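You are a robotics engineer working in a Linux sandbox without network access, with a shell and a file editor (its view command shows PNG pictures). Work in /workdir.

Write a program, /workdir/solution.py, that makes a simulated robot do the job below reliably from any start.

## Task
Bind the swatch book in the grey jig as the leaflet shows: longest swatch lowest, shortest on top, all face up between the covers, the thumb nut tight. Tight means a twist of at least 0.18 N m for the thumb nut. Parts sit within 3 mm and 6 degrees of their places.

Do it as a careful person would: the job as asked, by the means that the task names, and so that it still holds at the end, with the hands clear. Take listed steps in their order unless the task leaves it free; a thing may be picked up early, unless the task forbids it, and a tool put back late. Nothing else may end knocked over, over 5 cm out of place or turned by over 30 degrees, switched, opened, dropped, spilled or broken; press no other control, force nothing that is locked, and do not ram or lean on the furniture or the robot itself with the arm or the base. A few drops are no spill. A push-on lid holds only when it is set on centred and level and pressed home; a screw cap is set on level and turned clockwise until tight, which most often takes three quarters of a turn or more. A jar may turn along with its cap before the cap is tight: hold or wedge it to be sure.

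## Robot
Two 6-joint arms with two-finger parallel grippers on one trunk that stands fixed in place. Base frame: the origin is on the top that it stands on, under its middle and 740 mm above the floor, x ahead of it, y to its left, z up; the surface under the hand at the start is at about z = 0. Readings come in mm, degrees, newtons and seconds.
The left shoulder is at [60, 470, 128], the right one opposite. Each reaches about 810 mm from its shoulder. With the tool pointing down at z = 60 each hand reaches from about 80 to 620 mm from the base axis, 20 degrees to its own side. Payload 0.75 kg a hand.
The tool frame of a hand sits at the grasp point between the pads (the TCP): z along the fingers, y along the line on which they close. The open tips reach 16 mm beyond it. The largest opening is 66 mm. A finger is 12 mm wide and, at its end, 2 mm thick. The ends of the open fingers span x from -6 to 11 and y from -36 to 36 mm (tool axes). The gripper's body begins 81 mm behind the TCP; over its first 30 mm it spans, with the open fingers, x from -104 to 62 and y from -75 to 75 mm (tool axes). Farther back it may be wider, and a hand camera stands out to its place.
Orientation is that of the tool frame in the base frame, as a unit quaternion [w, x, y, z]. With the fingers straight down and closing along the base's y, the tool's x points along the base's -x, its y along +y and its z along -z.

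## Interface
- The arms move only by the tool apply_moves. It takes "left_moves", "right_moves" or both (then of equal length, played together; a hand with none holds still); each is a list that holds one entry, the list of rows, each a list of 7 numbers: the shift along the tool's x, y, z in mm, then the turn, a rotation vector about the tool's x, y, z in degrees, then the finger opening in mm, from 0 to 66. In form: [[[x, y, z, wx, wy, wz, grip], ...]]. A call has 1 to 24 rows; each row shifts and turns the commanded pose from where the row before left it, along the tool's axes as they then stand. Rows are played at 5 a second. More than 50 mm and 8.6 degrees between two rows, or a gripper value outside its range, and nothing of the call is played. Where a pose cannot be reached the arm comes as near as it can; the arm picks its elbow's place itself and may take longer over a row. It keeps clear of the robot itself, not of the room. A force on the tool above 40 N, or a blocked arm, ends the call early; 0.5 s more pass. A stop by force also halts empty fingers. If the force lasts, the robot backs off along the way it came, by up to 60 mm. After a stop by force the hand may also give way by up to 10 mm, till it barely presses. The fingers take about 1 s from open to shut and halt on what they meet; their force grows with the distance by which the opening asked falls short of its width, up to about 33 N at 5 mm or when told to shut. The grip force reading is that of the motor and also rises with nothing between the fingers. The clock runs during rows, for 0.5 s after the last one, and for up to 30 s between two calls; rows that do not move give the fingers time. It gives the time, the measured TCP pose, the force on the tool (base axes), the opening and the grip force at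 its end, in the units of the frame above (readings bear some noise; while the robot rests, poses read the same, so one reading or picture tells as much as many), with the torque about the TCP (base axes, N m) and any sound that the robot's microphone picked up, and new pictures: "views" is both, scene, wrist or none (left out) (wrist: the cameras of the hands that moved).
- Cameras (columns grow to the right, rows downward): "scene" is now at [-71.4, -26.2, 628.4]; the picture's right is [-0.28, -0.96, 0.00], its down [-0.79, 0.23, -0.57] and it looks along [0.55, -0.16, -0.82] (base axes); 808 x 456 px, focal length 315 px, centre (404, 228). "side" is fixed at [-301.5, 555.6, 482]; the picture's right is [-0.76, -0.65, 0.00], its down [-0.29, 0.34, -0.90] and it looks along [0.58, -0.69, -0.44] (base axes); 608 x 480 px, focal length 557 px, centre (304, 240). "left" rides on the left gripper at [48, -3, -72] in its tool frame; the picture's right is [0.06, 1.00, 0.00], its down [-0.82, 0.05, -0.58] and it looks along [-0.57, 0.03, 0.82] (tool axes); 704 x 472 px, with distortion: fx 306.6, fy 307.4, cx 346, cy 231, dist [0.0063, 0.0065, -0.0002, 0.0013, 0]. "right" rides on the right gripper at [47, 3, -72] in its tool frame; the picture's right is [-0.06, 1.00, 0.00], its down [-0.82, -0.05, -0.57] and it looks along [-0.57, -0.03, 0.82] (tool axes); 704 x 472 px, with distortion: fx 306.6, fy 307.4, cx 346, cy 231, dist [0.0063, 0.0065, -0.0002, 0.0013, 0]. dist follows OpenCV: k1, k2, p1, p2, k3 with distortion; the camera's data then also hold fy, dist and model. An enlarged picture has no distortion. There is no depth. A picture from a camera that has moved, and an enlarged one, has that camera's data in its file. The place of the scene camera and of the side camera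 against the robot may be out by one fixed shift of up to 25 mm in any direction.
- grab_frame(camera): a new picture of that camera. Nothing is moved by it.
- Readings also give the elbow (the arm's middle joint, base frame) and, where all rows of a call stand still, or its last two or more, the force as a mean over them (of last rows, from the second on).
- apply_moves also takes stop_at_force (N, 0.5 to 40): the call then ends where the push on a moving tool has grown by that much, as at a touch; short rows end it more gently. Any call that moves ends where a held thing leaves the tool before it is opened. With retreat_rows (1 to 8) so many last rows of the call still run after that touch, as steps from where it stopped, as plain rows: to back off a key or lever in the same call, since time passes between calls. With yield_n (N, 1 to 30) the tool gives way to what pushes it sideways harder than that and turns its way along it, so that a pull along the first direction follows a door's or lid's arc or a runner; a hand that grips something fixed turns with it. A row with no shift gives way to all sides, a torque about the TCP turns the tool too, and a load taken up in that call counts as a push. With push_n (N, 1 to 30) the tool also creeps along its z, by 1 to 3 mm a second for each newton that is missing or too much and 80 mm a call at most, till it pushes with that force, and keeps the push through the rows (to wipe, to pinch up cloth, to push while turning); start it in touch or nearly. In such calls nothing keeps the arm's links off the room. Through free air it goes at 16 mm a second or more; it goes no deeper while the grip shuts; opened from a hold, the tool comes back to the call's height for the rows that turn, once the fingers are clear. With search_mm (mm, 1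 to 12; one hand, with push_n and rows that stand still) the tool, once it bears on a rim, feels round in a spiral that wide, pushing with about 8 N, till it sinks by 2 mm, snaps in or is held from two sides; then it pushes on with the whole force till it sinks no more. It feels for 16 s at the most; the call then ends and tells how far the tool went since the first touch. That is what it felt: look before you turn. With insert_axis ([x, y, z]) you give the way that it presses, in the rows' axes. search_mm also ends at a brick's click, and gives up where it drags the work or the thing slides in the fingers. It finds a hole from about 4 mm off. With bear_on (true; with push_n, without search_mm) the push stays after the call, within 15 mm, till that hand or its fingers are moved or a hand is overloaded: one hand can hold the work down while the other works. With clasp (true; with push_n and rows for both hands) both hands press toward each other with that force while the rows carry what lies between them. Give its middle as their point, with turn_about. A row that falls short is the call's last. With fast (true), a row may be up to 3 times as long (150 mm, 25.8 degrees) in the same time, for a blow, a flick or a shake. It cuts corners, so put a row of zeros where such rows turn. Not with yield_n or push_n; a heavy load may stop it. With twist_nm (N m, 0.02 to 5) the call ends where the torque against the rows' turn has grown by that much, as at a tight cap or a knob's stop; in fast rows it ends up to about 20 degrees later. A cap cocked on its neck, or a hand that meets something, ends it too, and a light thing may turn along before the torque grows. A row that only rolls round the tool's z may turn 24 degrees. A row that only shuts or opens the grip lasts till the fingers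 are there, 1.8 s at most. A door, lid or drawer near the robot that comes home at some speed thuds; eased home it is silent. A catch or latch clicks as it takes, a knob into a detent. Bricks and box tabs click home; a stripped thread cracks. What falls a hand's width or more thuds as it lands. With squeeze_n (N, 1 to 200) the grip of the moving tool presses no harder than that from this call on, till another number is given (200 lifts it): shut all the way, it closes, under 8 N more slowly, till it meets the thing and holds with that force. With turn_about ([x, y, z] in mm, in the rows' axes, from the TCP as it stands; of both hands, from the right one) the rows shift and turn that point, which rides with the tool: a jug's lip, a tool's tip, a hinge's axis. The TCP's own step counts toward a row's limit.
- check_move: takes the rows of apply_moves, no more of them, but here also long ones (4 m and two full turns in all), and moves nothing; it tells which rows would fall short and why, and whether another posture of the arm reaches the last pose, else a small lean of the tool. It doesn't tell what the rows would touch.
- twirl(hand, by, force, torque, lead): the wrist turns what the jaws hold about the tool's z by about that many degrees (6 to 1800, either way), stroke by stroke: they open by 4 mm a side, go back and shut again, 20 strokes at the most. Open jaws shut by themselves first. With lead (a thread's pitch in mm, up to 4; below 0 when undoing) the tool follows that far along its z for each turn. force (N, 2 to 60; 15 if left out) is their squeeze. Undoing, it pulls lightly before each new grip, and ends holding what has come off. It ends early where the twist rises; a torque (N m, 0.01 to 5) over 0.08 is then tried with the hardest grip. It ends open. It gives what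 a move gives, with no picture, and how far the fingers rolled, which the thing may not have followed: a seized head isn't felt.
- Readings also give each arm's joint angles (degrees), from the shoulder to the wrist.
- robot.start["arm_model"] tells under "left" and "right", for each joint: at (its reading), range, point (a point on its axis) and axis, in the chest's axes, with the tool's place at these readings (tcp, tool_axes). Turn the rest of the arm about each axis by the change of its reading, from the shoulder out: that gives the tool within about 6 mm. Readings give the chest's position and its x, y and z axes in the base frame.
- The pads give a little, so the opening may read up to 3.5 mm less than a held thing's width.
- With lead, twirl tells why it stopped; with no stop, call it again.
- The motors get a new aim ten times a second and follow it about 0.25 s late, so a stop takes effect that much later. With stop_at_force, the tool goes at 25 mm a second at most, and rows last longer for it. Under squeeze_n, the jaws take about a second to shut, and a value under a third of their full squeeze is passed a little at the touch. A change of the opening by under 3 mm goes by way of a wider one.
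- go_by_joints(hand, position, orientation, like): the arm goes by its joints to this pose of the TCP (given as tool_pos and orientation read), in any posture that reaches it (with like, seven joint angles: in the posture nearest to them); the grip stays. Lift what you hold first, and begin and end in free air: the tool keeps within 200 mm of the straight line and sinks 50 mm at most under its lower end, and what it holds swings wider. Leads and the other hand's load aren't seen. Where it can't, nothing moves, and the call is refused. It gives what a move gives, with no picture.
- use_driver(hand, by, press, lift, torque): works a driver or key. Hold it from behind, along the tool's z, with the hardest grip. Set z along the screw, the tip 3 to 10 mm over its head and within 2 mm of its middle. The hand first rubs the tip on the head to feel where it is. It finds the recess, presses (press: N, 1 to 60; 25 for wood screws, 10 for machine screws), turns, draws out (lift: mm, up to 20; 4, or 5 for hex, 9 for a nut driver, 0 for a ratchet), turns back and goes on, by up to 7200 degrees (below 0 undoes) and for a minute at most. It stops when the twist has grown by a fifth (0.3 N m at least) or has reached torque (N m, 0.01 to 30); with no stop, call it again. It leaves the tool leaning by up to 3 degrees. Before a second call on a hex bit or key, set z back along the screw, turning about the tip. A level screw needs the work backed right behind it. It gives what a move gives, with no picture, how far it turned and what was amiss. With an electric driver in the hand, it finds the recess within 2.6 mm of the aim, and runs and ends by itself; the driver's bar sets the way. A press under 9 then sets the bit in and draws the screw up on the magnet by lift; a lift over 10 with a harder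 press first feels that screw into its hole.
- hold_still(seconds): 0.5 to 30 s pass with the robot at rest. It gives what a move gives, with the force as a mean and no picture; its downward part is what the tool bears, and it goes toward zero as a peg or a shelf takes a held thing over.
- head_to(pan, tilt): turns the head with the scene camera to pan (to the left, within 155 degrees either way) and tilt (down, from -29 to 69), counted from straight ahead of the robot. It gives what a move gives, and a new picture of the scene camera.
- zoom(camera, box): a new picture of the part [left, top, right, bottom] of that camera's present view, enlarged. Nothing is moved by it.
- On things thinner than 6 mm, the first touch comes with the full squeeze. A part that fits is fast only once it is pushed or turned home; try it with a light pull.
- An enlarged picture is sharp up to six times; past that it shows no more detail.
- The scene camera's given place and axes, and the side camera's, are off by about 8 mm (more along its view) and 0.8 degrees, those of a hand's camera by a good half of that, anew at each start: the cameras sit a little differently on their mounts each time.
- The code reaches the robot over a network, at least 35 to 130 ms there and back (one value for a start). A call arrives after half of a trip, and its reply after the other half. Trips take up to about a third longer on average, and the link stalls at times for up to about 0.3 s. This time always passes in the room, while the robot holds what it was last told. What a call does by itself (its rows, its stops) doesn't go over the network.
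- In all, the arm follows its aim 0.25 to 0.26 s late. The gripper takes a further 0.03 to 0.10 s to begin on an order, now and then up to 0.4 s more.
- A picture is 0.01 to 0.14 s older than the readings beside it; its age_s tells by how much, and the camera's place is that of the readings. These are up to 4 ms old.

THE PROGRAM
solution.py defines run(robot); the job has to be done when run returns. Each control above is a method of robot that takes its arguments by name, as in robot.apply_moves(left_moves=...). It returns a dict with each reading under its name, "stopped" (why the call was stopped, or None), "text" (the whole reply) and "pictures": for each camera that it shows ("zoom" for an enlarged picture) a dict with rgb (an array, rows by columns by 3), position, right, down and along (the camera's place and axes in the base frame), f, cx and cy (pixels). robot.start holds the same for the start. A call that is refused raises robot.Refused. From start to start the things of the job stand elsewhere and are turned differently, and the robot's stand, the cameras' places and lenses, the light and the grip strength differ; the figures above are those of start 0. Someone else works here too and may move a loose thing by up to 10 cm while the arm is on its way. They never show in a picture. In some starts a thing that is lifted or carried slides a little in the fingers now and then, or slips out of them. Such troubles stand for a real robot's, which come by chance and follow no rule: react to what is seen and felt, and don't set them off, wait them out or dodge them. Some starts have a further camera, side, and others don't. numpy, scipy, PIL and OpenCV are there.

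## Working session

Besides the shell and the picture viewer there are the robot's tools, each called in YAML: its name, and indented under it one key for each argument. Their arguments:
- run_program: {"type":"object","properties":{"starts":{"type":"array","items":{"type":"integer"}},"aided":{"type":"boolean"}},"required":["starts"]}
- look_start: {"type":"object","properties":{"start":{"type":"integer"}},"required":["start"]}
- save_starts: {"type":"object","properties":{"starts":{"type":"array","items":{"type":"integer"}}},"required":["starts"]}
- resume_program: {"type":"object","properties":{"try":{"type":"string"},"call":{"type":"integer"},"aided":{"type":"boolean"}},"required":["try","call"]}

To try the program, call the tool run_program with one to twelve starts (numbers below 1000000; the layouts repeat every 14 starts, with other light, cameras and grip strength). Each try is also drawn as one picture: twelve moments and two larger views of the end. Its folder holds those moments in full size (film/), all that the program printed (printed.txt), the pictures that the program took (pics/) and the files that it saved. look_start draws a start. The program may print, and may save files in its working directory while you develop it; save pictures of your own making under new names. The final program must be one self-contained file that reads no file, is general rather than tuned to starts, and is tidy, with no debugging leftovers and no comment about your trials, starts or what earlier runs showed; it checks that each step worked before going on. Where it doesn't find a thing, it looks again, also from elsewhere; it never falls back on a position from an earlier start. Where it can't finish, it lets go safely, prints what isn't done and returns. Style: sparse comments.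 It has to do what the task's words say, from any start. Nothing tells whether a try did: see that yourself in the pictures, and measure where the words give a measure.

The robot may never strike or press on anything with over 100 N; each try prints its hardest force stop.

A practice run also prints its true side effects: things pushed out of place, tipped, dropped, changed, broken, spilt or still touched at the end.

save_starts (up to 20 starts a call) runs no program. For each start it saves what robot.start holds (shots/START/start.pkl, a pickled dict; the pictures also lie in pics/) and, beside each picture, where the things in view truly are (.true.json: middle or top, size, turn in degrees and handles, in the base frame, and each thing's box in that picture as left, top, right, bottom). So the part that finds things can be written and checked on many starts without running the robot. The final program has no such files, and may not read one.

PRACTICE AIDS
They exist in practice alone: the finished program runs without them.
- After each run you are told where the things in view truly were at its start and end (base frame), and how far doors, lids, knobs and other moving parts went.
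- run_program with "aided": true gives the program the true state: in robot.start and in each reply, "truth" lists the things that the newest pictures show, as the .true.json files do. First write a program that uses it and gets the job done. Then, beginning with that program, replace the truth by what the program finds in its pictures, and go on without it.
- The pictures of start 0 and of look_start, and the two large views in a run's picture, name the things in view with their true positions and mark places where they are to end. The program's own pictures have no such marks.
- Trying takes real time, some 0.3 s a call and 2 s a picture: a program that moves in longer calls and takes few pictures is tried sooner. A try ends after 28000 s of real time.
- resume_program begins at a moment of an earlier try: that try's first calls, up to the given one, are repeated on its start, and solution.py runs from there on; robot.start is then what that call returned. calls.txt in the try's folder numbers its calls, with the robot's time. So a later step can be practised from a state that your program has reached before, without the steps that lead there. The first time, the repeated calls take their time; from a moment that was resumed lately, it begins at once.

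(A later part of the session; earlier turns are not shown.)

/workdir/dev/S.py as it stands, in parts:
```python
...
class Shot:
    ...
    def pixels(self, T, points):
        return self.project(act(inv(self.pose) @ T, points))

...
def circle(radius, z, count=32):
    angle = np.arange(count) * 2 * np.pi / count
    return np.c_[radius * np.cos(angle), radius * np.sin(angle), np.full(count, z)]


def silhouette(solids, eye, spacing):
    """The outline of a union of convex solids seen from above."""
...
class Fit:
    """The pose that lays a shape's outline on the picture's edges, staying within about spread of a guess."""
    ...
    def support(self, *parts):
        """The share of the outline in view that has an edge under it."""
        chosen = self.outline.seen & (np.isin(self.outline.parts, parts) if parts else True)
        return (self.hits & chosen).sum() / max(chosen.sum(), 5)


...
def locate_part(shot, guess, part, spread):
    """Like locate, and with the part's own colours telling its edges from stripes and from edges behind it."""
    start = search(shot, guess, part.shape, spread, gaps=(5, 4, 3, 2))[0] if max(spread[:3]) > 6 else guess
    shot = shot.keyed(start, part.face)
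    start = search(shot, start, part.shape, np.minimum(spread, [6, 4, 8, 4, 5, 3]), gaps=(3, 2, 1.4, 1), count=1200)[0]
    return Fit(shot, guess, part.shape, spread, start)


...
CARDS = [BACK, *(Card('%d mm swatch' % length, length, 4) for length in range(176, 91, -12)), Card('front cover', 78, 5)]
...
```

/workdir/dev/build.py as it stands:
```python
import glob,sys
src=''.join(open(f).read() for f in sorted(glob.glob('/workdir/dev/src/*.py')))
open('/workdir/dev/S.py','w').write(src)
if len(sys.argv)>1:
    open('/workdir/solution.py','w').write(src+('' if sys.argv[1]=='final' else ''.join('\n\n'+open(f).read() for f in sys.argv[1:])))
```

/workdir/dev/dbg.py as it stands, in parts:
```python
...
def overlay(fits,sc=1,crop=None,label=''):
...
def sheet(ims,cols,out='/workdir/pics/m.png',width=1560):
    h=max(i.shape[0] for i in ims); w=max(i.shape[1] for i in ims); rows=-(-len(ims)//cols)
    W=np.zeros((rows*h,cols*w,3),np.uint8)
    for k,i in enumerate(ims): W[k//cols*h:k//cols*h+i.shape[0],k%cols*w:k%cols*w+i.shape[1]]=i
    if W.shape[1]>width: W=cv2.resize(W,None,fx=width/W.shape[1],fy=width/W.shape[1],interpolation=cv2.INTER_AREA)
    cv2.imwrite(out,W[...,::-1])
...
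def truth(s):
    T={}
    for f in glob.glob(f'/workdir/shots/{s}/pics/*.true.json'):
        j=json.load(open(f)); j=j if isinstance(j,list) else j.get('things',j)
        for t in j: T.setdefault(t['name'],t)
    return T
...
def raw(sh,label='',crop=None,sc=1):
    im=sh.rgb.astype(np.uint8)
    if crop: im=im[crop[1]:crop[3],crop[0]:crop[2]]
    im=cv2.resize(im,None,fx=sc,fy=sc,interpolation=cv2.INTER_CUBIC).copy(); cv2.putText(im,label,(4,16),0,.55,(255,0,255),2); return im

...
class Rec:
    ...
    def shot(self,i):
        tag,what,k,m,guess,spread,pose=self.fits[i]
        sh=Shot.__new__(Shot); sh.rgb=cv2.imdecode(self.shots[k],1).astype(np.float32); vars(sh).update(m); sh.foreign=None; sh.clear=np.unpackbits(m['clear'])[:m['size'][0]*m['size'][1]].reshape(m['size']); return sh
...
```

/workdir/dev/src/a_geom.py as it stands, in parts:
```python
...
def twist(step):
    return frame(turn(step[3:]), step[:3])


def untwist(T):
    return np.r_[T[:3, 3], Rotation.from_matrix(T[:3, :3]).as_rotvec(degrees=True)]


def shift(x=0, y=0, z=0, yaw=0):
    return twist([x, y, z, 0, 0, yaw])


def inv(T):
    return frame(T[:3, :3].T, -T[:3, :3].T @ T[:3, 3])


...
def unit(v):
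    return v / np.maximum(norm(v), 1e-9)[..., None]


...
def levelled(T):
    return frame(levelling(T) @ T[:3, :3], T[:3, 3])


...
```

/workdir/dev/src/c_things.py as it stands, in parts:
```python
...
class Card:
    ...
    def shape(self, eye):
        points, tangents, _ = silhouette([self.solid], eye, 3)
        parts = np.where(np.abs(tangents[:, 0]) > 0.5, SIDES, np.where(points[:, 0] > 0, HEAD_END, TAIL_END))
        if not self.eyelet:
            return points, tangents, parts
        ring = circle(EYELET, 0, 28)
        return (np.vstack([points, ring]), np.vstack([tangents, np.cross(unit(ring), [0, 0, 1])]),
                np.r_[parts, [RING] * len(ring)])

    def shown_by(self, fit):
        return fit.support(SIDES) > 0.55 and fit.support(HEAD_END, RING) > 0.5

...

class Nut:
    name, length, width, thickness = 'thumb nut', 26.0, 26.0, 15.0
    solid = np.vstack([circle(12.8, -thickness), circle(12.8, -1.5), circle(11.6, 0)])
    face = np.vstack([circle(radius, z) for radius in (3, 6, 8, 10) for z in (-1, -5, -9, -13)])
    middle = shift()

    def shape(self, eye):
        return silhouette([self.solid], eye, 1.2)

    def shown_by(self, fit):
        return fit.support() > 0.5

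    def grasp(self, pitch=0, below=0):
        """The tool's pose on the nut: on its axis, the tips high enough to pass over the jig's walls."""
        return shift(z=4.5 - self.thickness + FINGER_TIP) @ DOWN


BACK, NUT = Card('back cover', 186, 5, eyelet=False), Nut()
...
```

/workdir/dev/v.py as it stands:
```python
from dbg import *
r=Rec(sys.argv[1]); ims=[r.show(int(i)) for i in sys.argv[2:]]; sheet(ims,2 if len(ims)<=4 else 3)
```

```bash
cd /workdir; grep -n "IN JIG\|TROUBLE\|^add\|END\|SOUND\|STOPPED" runs/013_start3/log.txt | cut -c1-150; echo; sed -n '/add \[.164/,/add \[.152/p' runs/013_start3/log.txt | cut -c1-170; sed -n '/add \[.thumb/,$p' runs/013_start3/log.txt | cut -c1-170
```

```text
6:add ['back cover'] call 14 t 40
32:   IN JIG [-0.5 -0.5 25.2  0.  -0.2 -0.1] want z 25.0 post [-0.4 -0.8]
33:add ['176 mm swatch'] call 46 t 99
79:   IN JIG [-1.5 -0.2 29.8 -0.  -0.   0.1] want z 29.0 post [-0.4  0.2]
80:add ['164 mm swatch'] call 96 t 170
112:   IN JIG [-0.5  0.1 33.8  0.2  0.5  0.2] want z 33.0 post [ 0.3 -0.2]
113:add ['152 mm swatch'] call 131 t 223
148:   IN JIG [-0.4 -0.3 38.1  0.1 -0.1  0.1] want z 37.0 post [ 0.3 -0.3]
149:add ['140 mm swatch'] call 173 t 277
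179:   IN JIG [-0.4 -0.1 42.6 -0.  -0.2  0. ] want z 41.0 post [ 0.3 -0.1]
180:add ['128 mm swatch'] call 205 t 325
221:   IN JIG [-0.1 -0.2 46.8  0.1 -0.2  0. ] want z 45.0 post [0.3 0.1]
222:add ['116 mm swatch'] call 250 t 389
260:   IN JIG [ 0.1 -0.6 50.4 -0.1  0.3 -0.2] want z 49.0 post [-0.1 -0.8]
261:add ['104 mm swatch'] call 293 t 448
290:   IN JIG [-0.7 -1.  54.9  0.  -0.2  0. ] want z 53.0 post [-0. -1.]
291:add ['92 mm swatch'] call 323 t 488
332:   IN JIG [ 0.9  0.5 58.2 -0.1  0.9  1.9] want z 57.0 post [-0.1  0.2]
333:add ['front cover'] call 369 t 547
360:   IN JIG [ 0.7 -1.2 67.3 -0.1 -2.3 -0.3] want z 62.0 post [ 0.1 -0.3]
374:   IN JIG [ 2.2 -0.8 62.8 -0.1  1.7 -0.1] want z 62.0 post [ 0.4 -0.4]
389:   IN JIG [ 2.9 -0.5 62.7 -0.   1.8  0. ] want z 62.0 post [ 0.8 -0.4]
403:   IN JIG [ 1.6 -0.8 62.7 -0.1  1.7 -0.6] want z 62.0 post [ 0.5 -0.4]
404:add ['thumb nut'] call 447 t 649
450:END real 759 calls 500

add ['164 mm swatch'] call 96 t 170
way_for ['164 mm swatch'] call 96 t 170
   way left (0, True)
  #40 add/fetch 164 mm swatch [317.6 312.7  19.8   0.1  -0.3  15.7] d [-2.2 -1.3  1.6  0.  -0.3  1.7] sup [1.0, 1.0, 1.0, 1.0]
seize ['left', '164 mm swatch'] call 99 t 180
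  #41 fetch/seize 164 mm swatch [318.7 312.5  19.8  -0.3  -0.1  16. ] d [ 1.6 -0.4  0.5 -0.3 -0.   0.3] sup [0.97, 1.0, 0.0, 1.0]
  #42 fetch/seize 164 mm swatch [319.  313.   19.7   0.1  -0.1  16.1] d [ 0.4  0.2 -0.   0.1 -0.1  0.1] sup [0.99, 1.0, 0.0, 1.0]
    mv fetch/seize miss [-0.7  0.   0.1] F [0.6, 0.5, 1.8] w 66.1 
    mv fetch/seize miss [ 0.2 -0.4  0.8] F [0.2, -0.9, 1.7] w 66.1 
sight ['left'] call 108 t 194
  #43 line_up/see_held 164 mm swatch [334.9   1.5  82.2  -0.6   0.    0.4] d [ 0.  -0.5  0.7 -0.7  0.1 -0.1] sup [0.95, 1.0, 0.0, 1.0]
  #44 thread/sight jig_shape [375.    2.2  -1.5   0.   -0.    0.5] d [-0.  -0.4  0.2  0.  -0.  -0. ] sup [0.0, 1.0]
  #45 sight/see_post tip_shape [374.4   2.4  73.5   0.   -0.    0.5] d [-0.1  0.1 -0.  -0.   0.  -0. ] sup [0.85]
  #46 thread/see_held 164 mm swatch [375.1   3.1  93.1  -0.    0.1   0.6] d [-0.1 -0.   0.1 -0.2 -0.1 -0.1] sup [0.9, 1.0, 0.0, 1.0]
    mv thread/hover miss [-0.3 -0.2 -0.3] F [-0.4, 0.1, 0.9] w 52.8 part [-0.8 -0.2 89.8 -0.  -0.1 -0.3]
    mv thread/hover miss [ 0.4 -1.4  0.6] F [0.3, -0.4, 1.9] w 52.8 part [-0.1 -1.3 86.8 -0.3 -0.2 -0.2]
    mv thread/hover miss [-0.4  0.4 -0.8] F [0.4, -1.4, 1.1] w 52.8 part [-1.   0.6 81.2  0.1  0.  -0.1]
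    mv lay/thread miss [-0.7  0.4  0.3] F [0.9, -1.2, 1.8] w 52.8 part [-1.2  0.8 77.4  0.1 -0.1  0.3]
    mv lay/thread miss [-1.1  1.5 -3.1] F [-3.6, 6.1, -0.8] w 52.8 part [-1.7  1.6 68.6  0.5  0.5 -0.3]
  #47 thread/see_held 164 mm swatch [373.3   3.5  66.9   0.6   0.4   0.3] d [-0.1  0.   0.1  0.1 -0.1  0. ] sup [1.0, 1.0, 0.0, 0.86]
lower ['left'] call 119 t 208
    mv lay/lower miss [ 1.5 -0.6  0.3] F [2.3, -2.4, 1.6] w 52.8 part [ 0.8 -0.7 59.8 -0.  -0.4 -0.2]
    mv lay/lower miss [ 0.6 -0.8  3.5] F [0.0, 0.2, 3.1] w 52.8 part [-0.1 -0.7 54.4 -0.4 -0.1  0.2]
  #48 lower/see_held 164 mm swatch [375.4   1.2  52.4  -0.1   0.    0.8] d [ 0.2  0.1 -0.2  0.1  0.1  0.1] sup [1.0, 1.0, 0.0, 0.96]
    mv lay/lower miss [ 0.7 -0.6  2.5] F [-0.8, 0.1, 0.7] w 52.8 part [-0.  -0.5 47.4 -0.3 -0.   0.1]
    mv lay/lower miss [ 0.3 -0.3  0.7] F [0.5, -2.0, 1.4] w 52.8 part [-0.4 -0.3 39.2 -0.2 -0.1 -0. ]
    mv lay/lower miss [-0.2  0.2  0.4] F [-3.1, 4.7, 0.4] w 52.8 part [-0.9  0.3 37.9  0.2 -0.   0. ]
  #49 lower/see_held 164 mm swatch [374.5   2.5  36.1   0.2   0.1   0.6] d [-0. -0.  0. -0.  0. -0.] sup [1.0, 0.89, 0.0, 0.89]
inspect ['left', '164 mm swatch'] call 127 t 219
  #50 inspect/see_jig jig_shape [375.2   1.9  -1.4  -0.    0.    0.5] d [ 0.2 -0.2  0.1 -0.1  0.  -0. ] sup [1.0, 1.0]
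  #51 lay/inspect 164 mm swatch [374.6   2.1  32.4   0.2   0.5   0.7] d [ 0.  -0.2  0.8  0.2  0.5  0.2] sup [0.98, 0.89, 0.0, 0.89]
  #52 inspect/see_post tip_shape [375.5   1.8  73.6  -0.   -0.    0.5] d [ 0.9 -0.5  0.  -0.  -0.  -0. ] sup [0.96]
   IN JIG [-0.5  0.1 33.8  0.2  0.5  0.2] want z 33.0 post [ 0.3 -0.2]
add ['152 mm swatch'] call 131 t 223
add ['thumb nut'] call 447 t 649
way_for ['thumb nut'] call 447 t 649
   way right (0, True)
  #162 add/fetch thumb nut [ 485.1 -249.6   19.8   -0.    -0.   -70. ] d [-14.8   0.3   3.6   0.   -0.    0. ] sup [1.0]
seize ['right', 'thumb nut'] call 449 t 656
  #163 fetch/seize thumb nut [ 484.  -252.5   18.8   -1.5   -0.2  -69.6] d [ 2.4 -2.1 -1.  -1.1 -1.   0.4] sup [0.81]
  #164 fetch/seize thumb nut [ 483.5 -253.4   18.2   -1.7   -0.2  -69.6] d [ 0.7 -0.8 -0.7 -0.1 -0.1  0. ] sup [0.64]
    mv fetch/seize miss [0.2 0.9 0. ] F [0.3, -0.6, 1.5] w 44.2 
    mv fetch/seize miss [ 0.   0.5 -0.2] F [-0.5, 0.2, 1.0] w 44.2 
screw ['right'] call 457 t 667
sight ['right'] call 457 t 667
  #165 line_up/see_held thumb nut [342.9  -9.1  91.1   0.5   0.7  -1.3] d [ 4.4  0.6 -4.   0.7  1.1 -0.1] sup [0.71]
  #166 line_up/see_held thumb nut [338.6  -9.2  94.1  -1.1   1.3  -0.7] d [ 1.1 -0.2 -1.2 -1.   1.2 -0. ] sup [0.73]
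  #167 line_up/see_held thumb nut [339.4  -9.   96.4   1.4  -1.   -1.1] d [ 0.3 -0.4 -0.6  1.6 -1.2  0. ] sup [0.62]
  #168 line_up/see_held thumb nut [338.6  -8.8  96.8   0.5  -0.4  -1.2] d [-0.2 -0.1  0.1  0.3 -0.2 -0. ] sup [0.71]
  #169 thread/sight jig_shape [377.8  -7.8   1.8   0.    0.   -0.8] d [-0.   1.  -0.1  0.   0.   0.2] sup [1.0, 1.0]
  #170 sight/see_post tip_shape [377.9  -8.4  76.8   0.    0.   -0.8] d [-0.4 -0.3 -0.  -0.   0.   0. ] sup [0.95]
  #171 thread/see_held thumb nut [377.9  -8.4 107.1   0.1   0.3  -0.9] d [-0.4 -0.1  0.1  0.   0.4 -0. ] sup [0.75]
    mv thread/hover miss [-0.1 -0.1  5.1] F [-1.5, -1.3, -2.1] w 24.6 part [ -0.   -0.7 106.    0.1   0.2   0.1]
    mv thread/hover miss [0.2 1.6 7.3] F [3.7, 4.0, 1.1] w 24.6 part [  0.3   1.  104.3   0.3  -0.1   0.2]
    mv thread/hover miss [0.3 1.9 6.6] F [5.0, 6.6, 1.9] w 24.6 part [ 0.4  1.3 99.6  0.2 -0.1  0.3]
    mv thread/hover miss [0.2 1.5 7.3] F [1.8, 3.5, -0.5] w 24.6 part [  0.3   1.  108.3   0.5  -0.1   0.2]
    mv thread/hover miss [0.2 1.4 4.9] F [5.1, 7.6, 1.4] w 24.6 part [  0.3   0.8 101.8   0.2   0.    0.2]
    mv thread/hover miss [0.7 2.2 5.4] F [3.8, 6.9, 1.6] w 24.6 part [ 0.8  1.6 98.4  0.3 -0.1  0.2]
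    mv thread/hover miss [1.  1.1 4.8] F [5.8, 6.9, 0.8] w 24.6 part [  1.1   0.5 105.8   0.1  -0.1   0.2]
    mv thread/hover miss [0.3 1.9 1.2] F [6.6, 9.5, 0.5] w 24.6 part [ 0.4  1.3 98.1  0.1  0.2  0.2]
    mv thread/hover miss [-0.1  0.9 -0.3] F [7.6, 10.4, 0.9] w 24.6 part [-0.   0.2 92.6 -0.1  0.3  0. ]
    mv thread/hover miss [-0.3 -0.3 -0.3] F [6.4, 11.0, 1.2] w 24.6 part [ -0.2  -1.  100.7  -0.2   0.    0. ]
    mv thread/hover miss [-0.4 -0.4 -0.5] F [7.4, 10.8, 1.5] w 24.6 part [-0.3 -1.  96.5  0.1  0.   0.1]
    mv thread/hover miss [ 0.2 -0.3 -0.6] F [1.7, 1.9, 1.3] w 24.6 part [ 0.4 -0.9 92.4  0.  -0.1  0.1]
    mv screw/thread miss [-0.7 -0.8  4.5] F [-1.1, -2.2, -2.7] w 24.6 part [-0.6 -1.5 92.4 -0.1  0.1  0. ]
  #172 thread/see_held thumb nut [376.6  -9.   95.   -0.1   1.5  -0.8] d [-0.2  0.   0.5 -0.   1.3 -0.1] sup [0.83]
sight ['right'] call 486 t 702
  #173 line_up/see_held thumb nut [336.6  -7.1  96.    0.4   0.4  -0.6] d [0.1 0.4 0.5 0.4 0.4 0. ] sup [0.71]
  #174 thread/sight jig_shape [377.5  -8.    1.5  -0.    0.1  -0.8] d [-0.3 -0.2 -0.4 -0.   0.   0. ] sup [1.0, 1.0]
  #175 sight/see_post tip_shape [377.8  -8.8  76.5  -0.    0.1  -0.8] d [ 0.1 -0.1 -0.  -0.   0.  -0. ] sup [0.91]
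  #176 thread/see_held thumb nut [378.7 -10.3 109.6  -0.1   0.   -1. ] d [-0.5 -0.4 -0.  -0.1 -0.1 -0. ] sup [0.73]
    mv thread/hover miss [-0.8  1.2  1.9] F [6.2, 8.9, -0.1] w 24.6 part [ -0.7   0.5 102.9   0.2   0.1   0.1]
    mv thread/hover miss [-0.9  0.4 -3.1] F [6.7, 9.3, -0.6] w 24.6 part [-0.8 -0.3 93.9  0.   0.1  0.1]
    mv thread/hover miss [-0.4 -1.8 -3.3] F [-3.1, -4.0, -2.0] w 24.6 part [-0.3 -2.6 89.7 -0.6  0.2 -0.1]
    mv thread/hover miss [1.  1.  3.1] F [5.8, 10.4, 1.4] w 24.5 part [  1.1   0.3 104.1   0.1   0.   -0. ]
    mv thread/hover miss [1.1 1.3 1.6] F [7.0, 10.5, 0.5] w 24.5 part [ 1.2  0.6 98.6  0.1 -0.1 -0. ]
    mv thread/hover miss [0.3 0.2 0.2] F [6.4, 9.2, 0.3] w 24.5 part [ 0.4 -0.5 93.2  0.1 -0.1 -0. ]
    mv screw/thread miss [-0.2 -0.3  0.1] F [6.1, 9.8, -0.3] w 24.5 part [-0.1 -1.  88.1  0.1 -0.1 -0. ]
    mv screw/thread miss [0.3 0.2 3.5] F [2.2, 3.5, 8.8] w 24.5 part [ 0.5 -0.5 86.5  0.4 -0.3 -0. ]
  #177 thread/see_held thumb nut [378.5  -8.6  88.2   0.5  -3.3  -0.8] d [ 0.4 -0.1  0.1  0.1 -3.1 -0.1] sup [0.81]
END real 759 calls 500
```

```bash
cd /workdir; sed -n '/add \[.front/,/add \[.thumb/p' runs/013_start3/log.txt | cut -c1-170 | head -45; cd dev; python3 v.py 013 143 145 151 164 168 177
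```

```text
add ['front cover'] call 369 t 547
way_for ['front cover'] call 369 t 547
   way right (0, True)
  #131 add/fetch front cover [ 450.4 -197.3   21.     1.2    0.4  -74.3] d [-9.1 -2.1 -0.2  0.6  0.9 -0.3] sup [1.0, 1.0, 1.0, 1.0]
seize ['right', 'front cover'] call 373 t 560
  #132 fetch/seize front cover [ 449.8 -200.1   22.3   -0.1    0.1  -74.8] d [ 0.8 -0.   0.9 -0.1  0.1 -0.5] sup [1.0, 1.0, 1.0, 1.0]
  #133 fetch/seize front cover [ 450.1 -200.    22.6    0.     0.2  -75. ] d [-0.1  0.2  0.3 -0.1  0.1 -0.2] sup [0.96, 1.0, 1.0, 1.0]
    mv fetch/seize miss [ 0.4  0.4 -0.6] F [-0.1, 1.1, 1.3] w 66.0 
    mv fetch/seize miss [-0.1  0.  -0. ] F [1.2, 0.4, 1.6] w 66.0 
sight ['right'] call 384 t 575
  #134 line_up/see_held front cover [337.1  -7.4  86.5   0.1   0.5  -0.5] d [0.2 0.2 0.7 0.1 0.4 0.6] sup [0.66, 1.0, 0.95, 1.0]
  #135 thread/sight jig_shape [377.8  -8.9   2.   -0.    0.   -1. ] d [ 0.2  0.   0.1 -0.   0.  -0. ] sup [1.0, 1.0]
  #136 sight/see_post tip_shape [377.9  -8.8  77.   -0.    0.   -1. ] d [ 0.1 -0.1 -0.   0.  -0.  -0. ] sup [0.89]
  #137 thread/see_held front cover [379.4  -9.9  98.4  -0.1  -0.4  -1.2] d [ 0.1  0.1 -0.2 -0.1 -0.3 -0.2] sup [0.92, 1.0, 1.0, 1.0]
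    mv thread/hover miss [0.2 1.  0.9] F [-0.4, -0.7, 0.8] w 53.0 part [ 0.3  1.  92.   0.1 -0.1  0. ]
    mv thread/hover miss [-0.5  0.9  1.3] F [5.8, 8.3, 0.4] w 53.0 part [-0.5  1.  88.2  0.1  0.1  0.2]
    mv thread/hover miss [ 0.5 -0.2 -0.3] F [5.7, 7.7, 0.2] w 53.0 part [ 0.6 -0.4 82.8 -0.1 -0.2 -0.2]
    mv lay/thread miss [-0.8  0.7  1.1] F [0.9, -0.2, 2.2] w 53.0 part [-0.8  0.8 79.   0.2  0.1  0.2]
    mv lay/thread miss [-0.9 -0.3 -3. ] F [1.9, 2.1, 1.9] w 53.0 part [-0.8 -0.3 69.9 -0.1  0.1  0. ]
  #138 thread/see_held front cover [376.7  -9.   72.2  -0.2   0.1  -1. ] d [-0.  -0.   0.1  0.  -0.  -0. ] sup [1.0, 1.0, 1.0, 0.89]
lower ['right'] call 397 t 592
    mv lay/lower miss [-0.3 -0.3  1.2] F [2.1, 3.7, 4.8] w 53.0 part [-1.  -0.3 67.7 -0.1  0.1  0. ]
  #139 lower/see_held front cover [377.   -9.1  69.9  -0.3  -0.4  -1.1] d [-0.  -0.   0.4 -0.2 -0.5 -0. ] sup [1.0, 1.0, 1.0, 0.93]
inspect ['right', 'front cover'] call 400 t 595
  #140 inspect/see_jig jig_shape [377.9  -9.1   1.8   0.    0.   -1. ] d [ 0.1 -0.2 -0.1  0.   0.   0. ] sup [1.0, 1.0]
  #141 lay/inspect front cover [378.7 -10.3  69.2  -0.1  -2.3  -1.3] d [ 0.7 -1.3  5.3 -0.1 -2.3 -0.3] sup [1.0, 1.0, 0.95, 0.54]
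  #142 inspect/see_post tip_shape [378.1  -9.4  76.9   0.    0.   -1. ] d [ 0.1 -0.3  0.   0.   0.  -0. ] sup [0.93]
   IN JIG [ 0.7 -1.2 67.3 -0.1 -2.3 -0.3] want z 62.0 post [ 0.1 -0.3]
seize ['right', 'front cover'] call 403 t 597
  #143 lay/seize front cover [376.4  -8.9  69.3   0.1  -4.4  -1.1] d [-2.3  1.3  0.2  0.2 -2.   0.2] sup [1.0, 1.0, 1.0, 0.86]
  #144 lay/seize front cover [375.8  -9.7  70.2  -0.2  -5.7  -1.5] d [-0.5 -0.8  0.9 -0.3 -1.3 -0.4] sup [0.88, 1.0, 0.0, 0.93]
    mv lay/seize miss [ 0.1 -0.7  0.7] F [5.0, 7.2, -0.3] w 65.8 
    mv lay/seize miss [-0.8 -0.1  1.4] F [-1.1, -0.1, 2.1] w 65.8 
    mv lay/seize miss [ 0.3 -0.6 -0.3] F [-4.1, -7.6, -0.2] w 65.8 
lower ['right'] call 411 t 609
    mv lay/lower miss [0.5 0.7 2.1] F [-4.2, -7.4, 0.4] w 53.2 part [-0.1  0.6 68.7  0.2 -0.2 -0.1]
  #145 lower/see_held front cover [378.   -8.8  69.1   2.    2.5  -1.1] d [ 0.3 -0.5 -1.3  1.8  2.7  0.1] sup [1.0, 1.0, 1.0, 0.96]
inspect ['right', 'front cover'] call 414 t 612
  #146 inspect/see_jig jig_shape [378.   -8.9   2.    0.   -0.   -1. ] d [-0.   0.2  0.1  0.  -0.   0. ] sup [1.0, 1.0]
  #147 lay/inspect front cover [380.2  -9.8  64.8  -0.    1.7  -1. ] d [ 2.1 -0.5  0.8 -0.1  1.7 -0.1] sup [1.0, 1.0, 0.95, 0.57]
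  #148 inspect/see_post tip_shape [378.4  -9.4  77.    0.    0.   -1. ] d [ 0.3 -0.2  0.   0.   0.  -0. ] sup [0.95]
   IN JIG [ 2.2 -0.8 62.8 -0.1  1.7 -0.1] want z 62.0 post [ 0.4 -0.4]
seize ['right', 'front cover'] call 417 t 614
  #149 lay/seize front cover [377.7  -8.   65.8   0.2  -0.2  -0.6] d [-2.6  1.7  1.   0.2 -2.   0.4] sup [1.0, 1.0, 1.0, 0.96]
  #150 lay/seize front cover [377.6  -8.7  65.3   0.   -0.   -0.9] d [ 0.1 -0.5 -0.4  0.  -0.  -0.2] sup [1.0, 0.94, 1.0, 0.89]
```

View /workdir/pics/m.png

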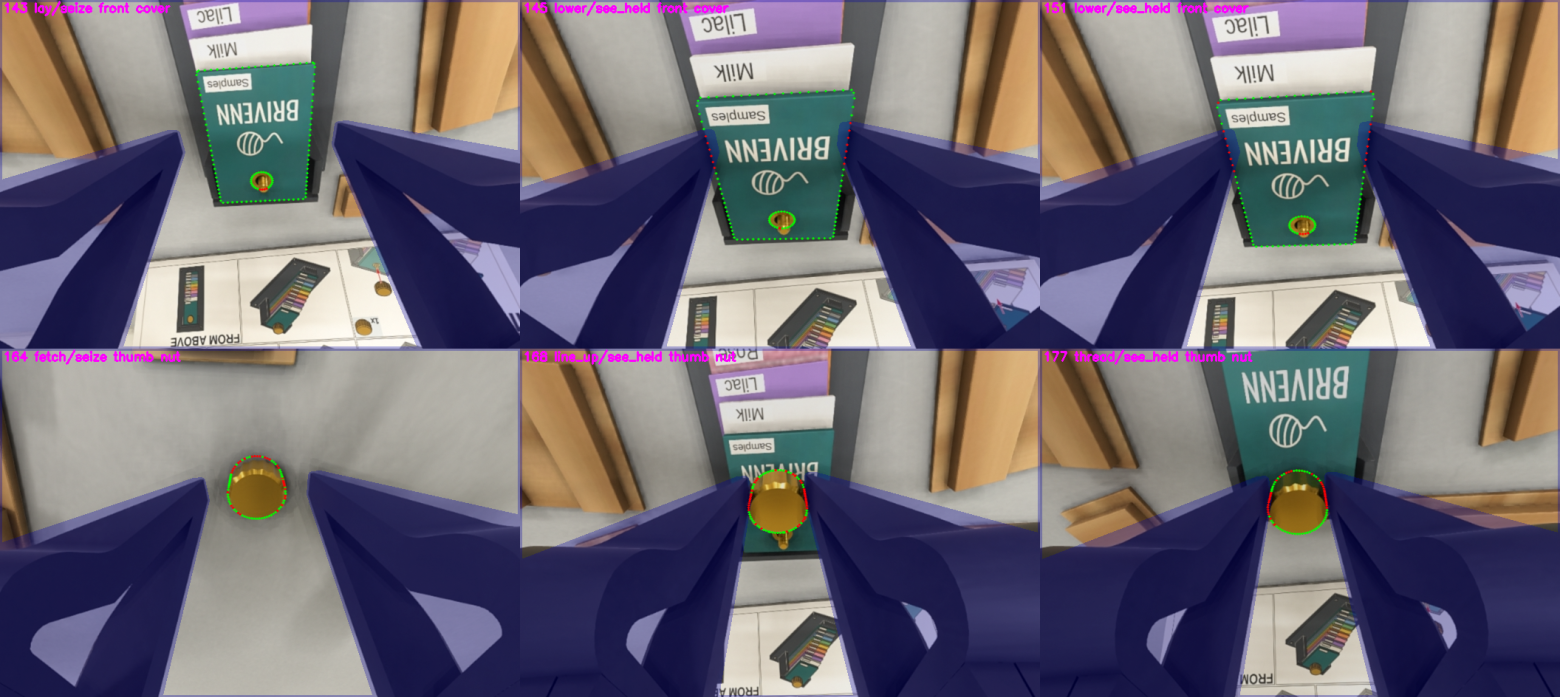

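```bash
cd /workdir/dev; cat > t15.py <<'E'
from dbg import *
r=Rec('013'); ims=[]
for i in (141,147):
    tag,what,k,m,guess,spread,pose=r.fits[i]; sh=r.shot(i); c=CARDS[-1]
    f=locate_part(sh,guess,c,spread); ims.append(overlay(f,3,(250,60,460,300),str(i)))
    s2=copy.copy(f.shot); s2.rgb=np.repeat(f.shot.foreign[...,None],3,2)*200; g=Fit(f.shot,guess,c.shape,spread); g.shot=s2; ims.append(overlay(g,3,(250,60,460,300)))
    for x in (f,g): print(untwist(inv(guess)@x.pose),[round(float(x.support(p)),2) for p in range(4)])
ims=[ims[2],ims[3]]
for i in (163,164,168,177):
    ims.append(raw(r.shot(i),str(i),(290,100,410,260),4.5) if i!=163 else raw(r.shot(i),str(i),(290,70,410,230),4.5))
sheet(ims,3)
E
python3 t15.py
```

```text
[ 0.7  -1.27  5.35 -0.1  -2.34 -0.3 ] [1.0, 1.0, 0.95, 0.54]
[ 0.7  -1.28  5.35 -0.1  -2.33 -0.3 ] [1.0, 1.0, 0.95, 0.54]
[ 2.13 -0.53  0.77 -0.06  1.71 -0.08] [1.0, 1.0, 0.95, 0.57]
[ 2.13 -0.53  0.77 -0.06  1.71 -0.08] [1.0, 1.0, 0.95, 0.57]
```

View /workdir/pics/m.png

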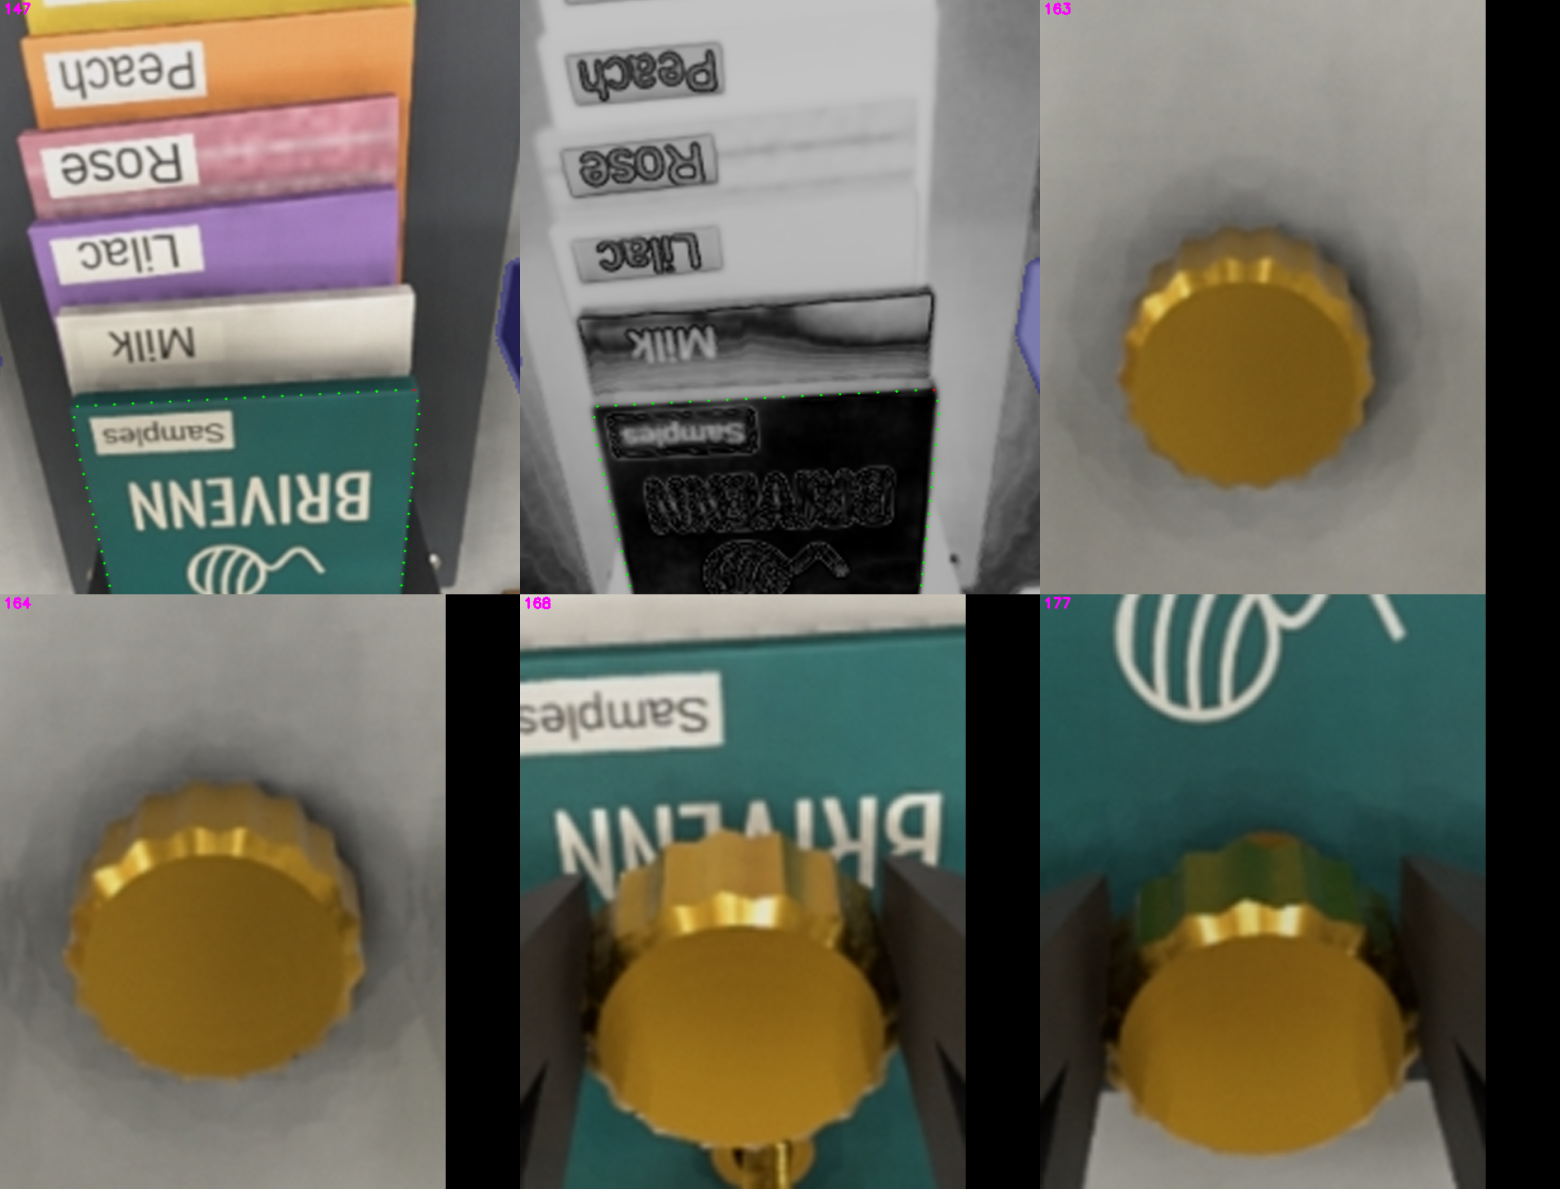

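```bash
cd /workdir; head -c 600 runs/013_start3/calls.txt; echo; sed -n 446,450p runs/013_start3/calls.txt | cut -c1-200; python3 - <<'E'
p='dev/src/c_things.py'; s=open(p).read()
s=s.replace('''        points, tangents, _ = silhouette([self.solid], eye, 3)
''','''        points, tangents, _ = silhouette([self.solid], eye, 3)
        if eye[2] < 165:  # from close by, a visible cut face makes a double edge
            points, tangents = points[points[:, 2] > -0.1], tangents[points[:, 2] > -0.1]
''')
a=s.index('class Nut:'); b=s.index('    def shown_by',a)
s=s[:a]+'''class Nut:
    name, length, width, thickness = 'thumb nut', 26.0, 26.0, 15.0
    solid = np.vstack([circle(13, -thickness), circle(13, 0)])
    face = np.vstack([circle(radius, 0) for radius in range(2, 9)])
    middle = shift()
    radius = 11.3

    def shape(self, eye):
        rim = circle(self.radius, 0, 72)
        return rim, np.cross([0, 0, 1], unit(rim)), np.zeros(len(rim), int)

'''+s[b:]
open(p,'w').write(s)
E
python3 dev/build.py; cd dev; cat > t15.py <<'E'
from dbg import *
print(truth(3)['thumb nut'], truth(3)['grey swatch']['size'], truth(3)['front cover']['size'], truth(3)['back cover']['size'])
r=Rec('013'); ims=[]
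for i in (141,147):
    tag,what,k,m,guess,spread,pose=r.fits[i]; x=locate_part(r.shot(i),guess,CARDS[-1],spread)
    print(untwist(inv(guess)@x.pose),[round(float(x.support(p)),2) for p in range(4)])
for rad in (10.8,11.3,11.8):
  NUT.radius=rad; print(rad)
  for i in (162,163,164,165,166,168,171,172,177):
    tag,what,k,m,guess,spread,pose=r.fits[i]; sh=r.shot(i)
    if i<165: g=levelled(pose); sp=[3,3,6,.2,.2,0]
    else:
        g=pose; sp=[3,3,4,1.5,1.5,0]
    f=locate_part(sh,g,NUT,sp)
    print(i,untwist(f.pose),untwist(inv(sh.pose@twist([0,0,0,35,0,0]))@f.pose)[:3],round(f.support(),2),np.std(f.offsets[f.hits]).round(2))
    if rad==11.3 and i in(162,163,164,168,172,177):
        c=sh.pixels(f.pose,[[0,0,0]])[0]; ims.append(overlay(f,4,(c[0]-60,c[1]-70,c[0]+60,c[1]+50),str(i)))
sheet(ims,3)
E
python3 t15.py
```

```text
1 3.5 s apply_moves
2 3.5 s grab_frame
3 8.2 s apply_moves
4 8.3 s grab_frame
5 10.9 s head_to
6 11.0 s zoom
7 11.1 s zoom
8 11.2 s zoom
9 11.3 s zoom
10 28.1 s apply_moves
11 28.2 s grab_frame
12 34.1 s apply_moves
13 39.6 s apply_moves
14 39.7 s grab_frame
15 48.2 s apply_moves
16 52.5 s apply_moves
17 53.7 s apply_moves
18 53.8 s grab_frame
19 60.7 s apply_moves
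20 61.7 s apply_moves
21 61.8 s grab_frame
22 65.7 s apply_moves
23 65.8 s grab_frame
24 67.5 s apply_moves
25 67.6 s grab_frame
26 69.3 s apply_moves
27 70.5 s apply_moves
28 71.9 s apply_moves
29 73.7 s apply_moves
30 79.0 s apply
446 649.0 s apply_moves
447 649.1 s grab_frame
448 655.9 s apply_moves
449 656.0 s grab_frame
450 659.3 s apply_moves
{'name': 'thumb nut', 'centre': [484.0, -252.0, 8.0], 'size': [26.0, 26.0, 15.0], 'yaw': 87.0, 'tilt': 0, 'foot_top_z': [0.0, 15.0], 'box': [335, 222, 349, 232]} [54.0, 176.0, 4.0] [54.0, 78.0, 5.0] [54.0, 186.0, 55.0]
[-1.4  -1.28  6.2  -0.05 -4.2  -0.32] [1.0, 1.0, 0.0, 0.96]
[-0.47 -0.54  1.92  0.08 -0.46 -0.02] [1.0, 1.0, 0.0, 0.93]
10.8
162 [ 484.89 -247.76   45.55   -0.     -0.    -70.  ] [ -1.8   11.49 152.21] 1.0 0.37
163 [ 483.22 -250.74   24.7    -0.01   -0.    -69.62] [ -0.31  46.89 101.81] 0.85 0.37
164 [ 483.1  -251.95   22.04    0.06    0.02  -69.59] [ 0.52 47.28 83.03] 0.83 0.39
165 [338.23  -9.23  98.32   0.2    3.62  -1.29] [ 1.   47.85 73.05] 0.75 0.43
166 [332.65  -9.12 102.73  -0.67   3.45  -0.73] [ 1.01 47.74 72.86] 0.77 0.41
168 [332.76  -8.14 105.61  -0.07   2.52  -1.17] [ 1.03 47.91 73.13] 0.77 0.5
171 [372.38  -7.64 115.74  -0.95   4.34  -0.89] [ 1.   47.8  73.21] 0.86 0.42
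172 [371.25  -8.26 103.17  -1.1    4.63  -0.82] [ 1.   47.79 73.19] 0.8 0.41
177 [373.55  -7.71  95.66  -2.17   1.23  -0.91] [ 1.07 48.57 73.12] 0.93 0.48
11.3
162 [ 484.95 -248.22   38.61   -0.     -0.    -70.  ] [ -1.88  12.01 159.14] 1.0 0.37Traceback (most recent call last):
  File "/workdir/dev/t15.py", line 17, in <module>
    c=sh.pixels(f.pose,[[0,0,0]])[0]; ims.append(overlay(f,4,(c[0]-60,c[1]-70,c[0]+60,c[1]+50),str(i)))
                                                 ~~~~~~~^^^^^^^^^^^^^^^^^^^^^^^^^^^^^^^^^^^^^^^^^^^^^^
  File "/workdir/dev/dbg.py", line 14, in overlay
    cv2.putText(im,label,(4,16),0,.55,(255,0,255),2)
    ~~~~~~~~~~~^^^^^^^^^^^^^^^^^^^^^^^^^^^^^^^^^^^^^
cv2.error: OpenCV(4.12.0) :-1: error: (-5:Bad argument) in function 'putText'
> Overload resolution failed:
>  - Layout of the output array img is incompatible with cv::Mat
>  - Expected Ptr<cv::UMat> for argument 'img'
```

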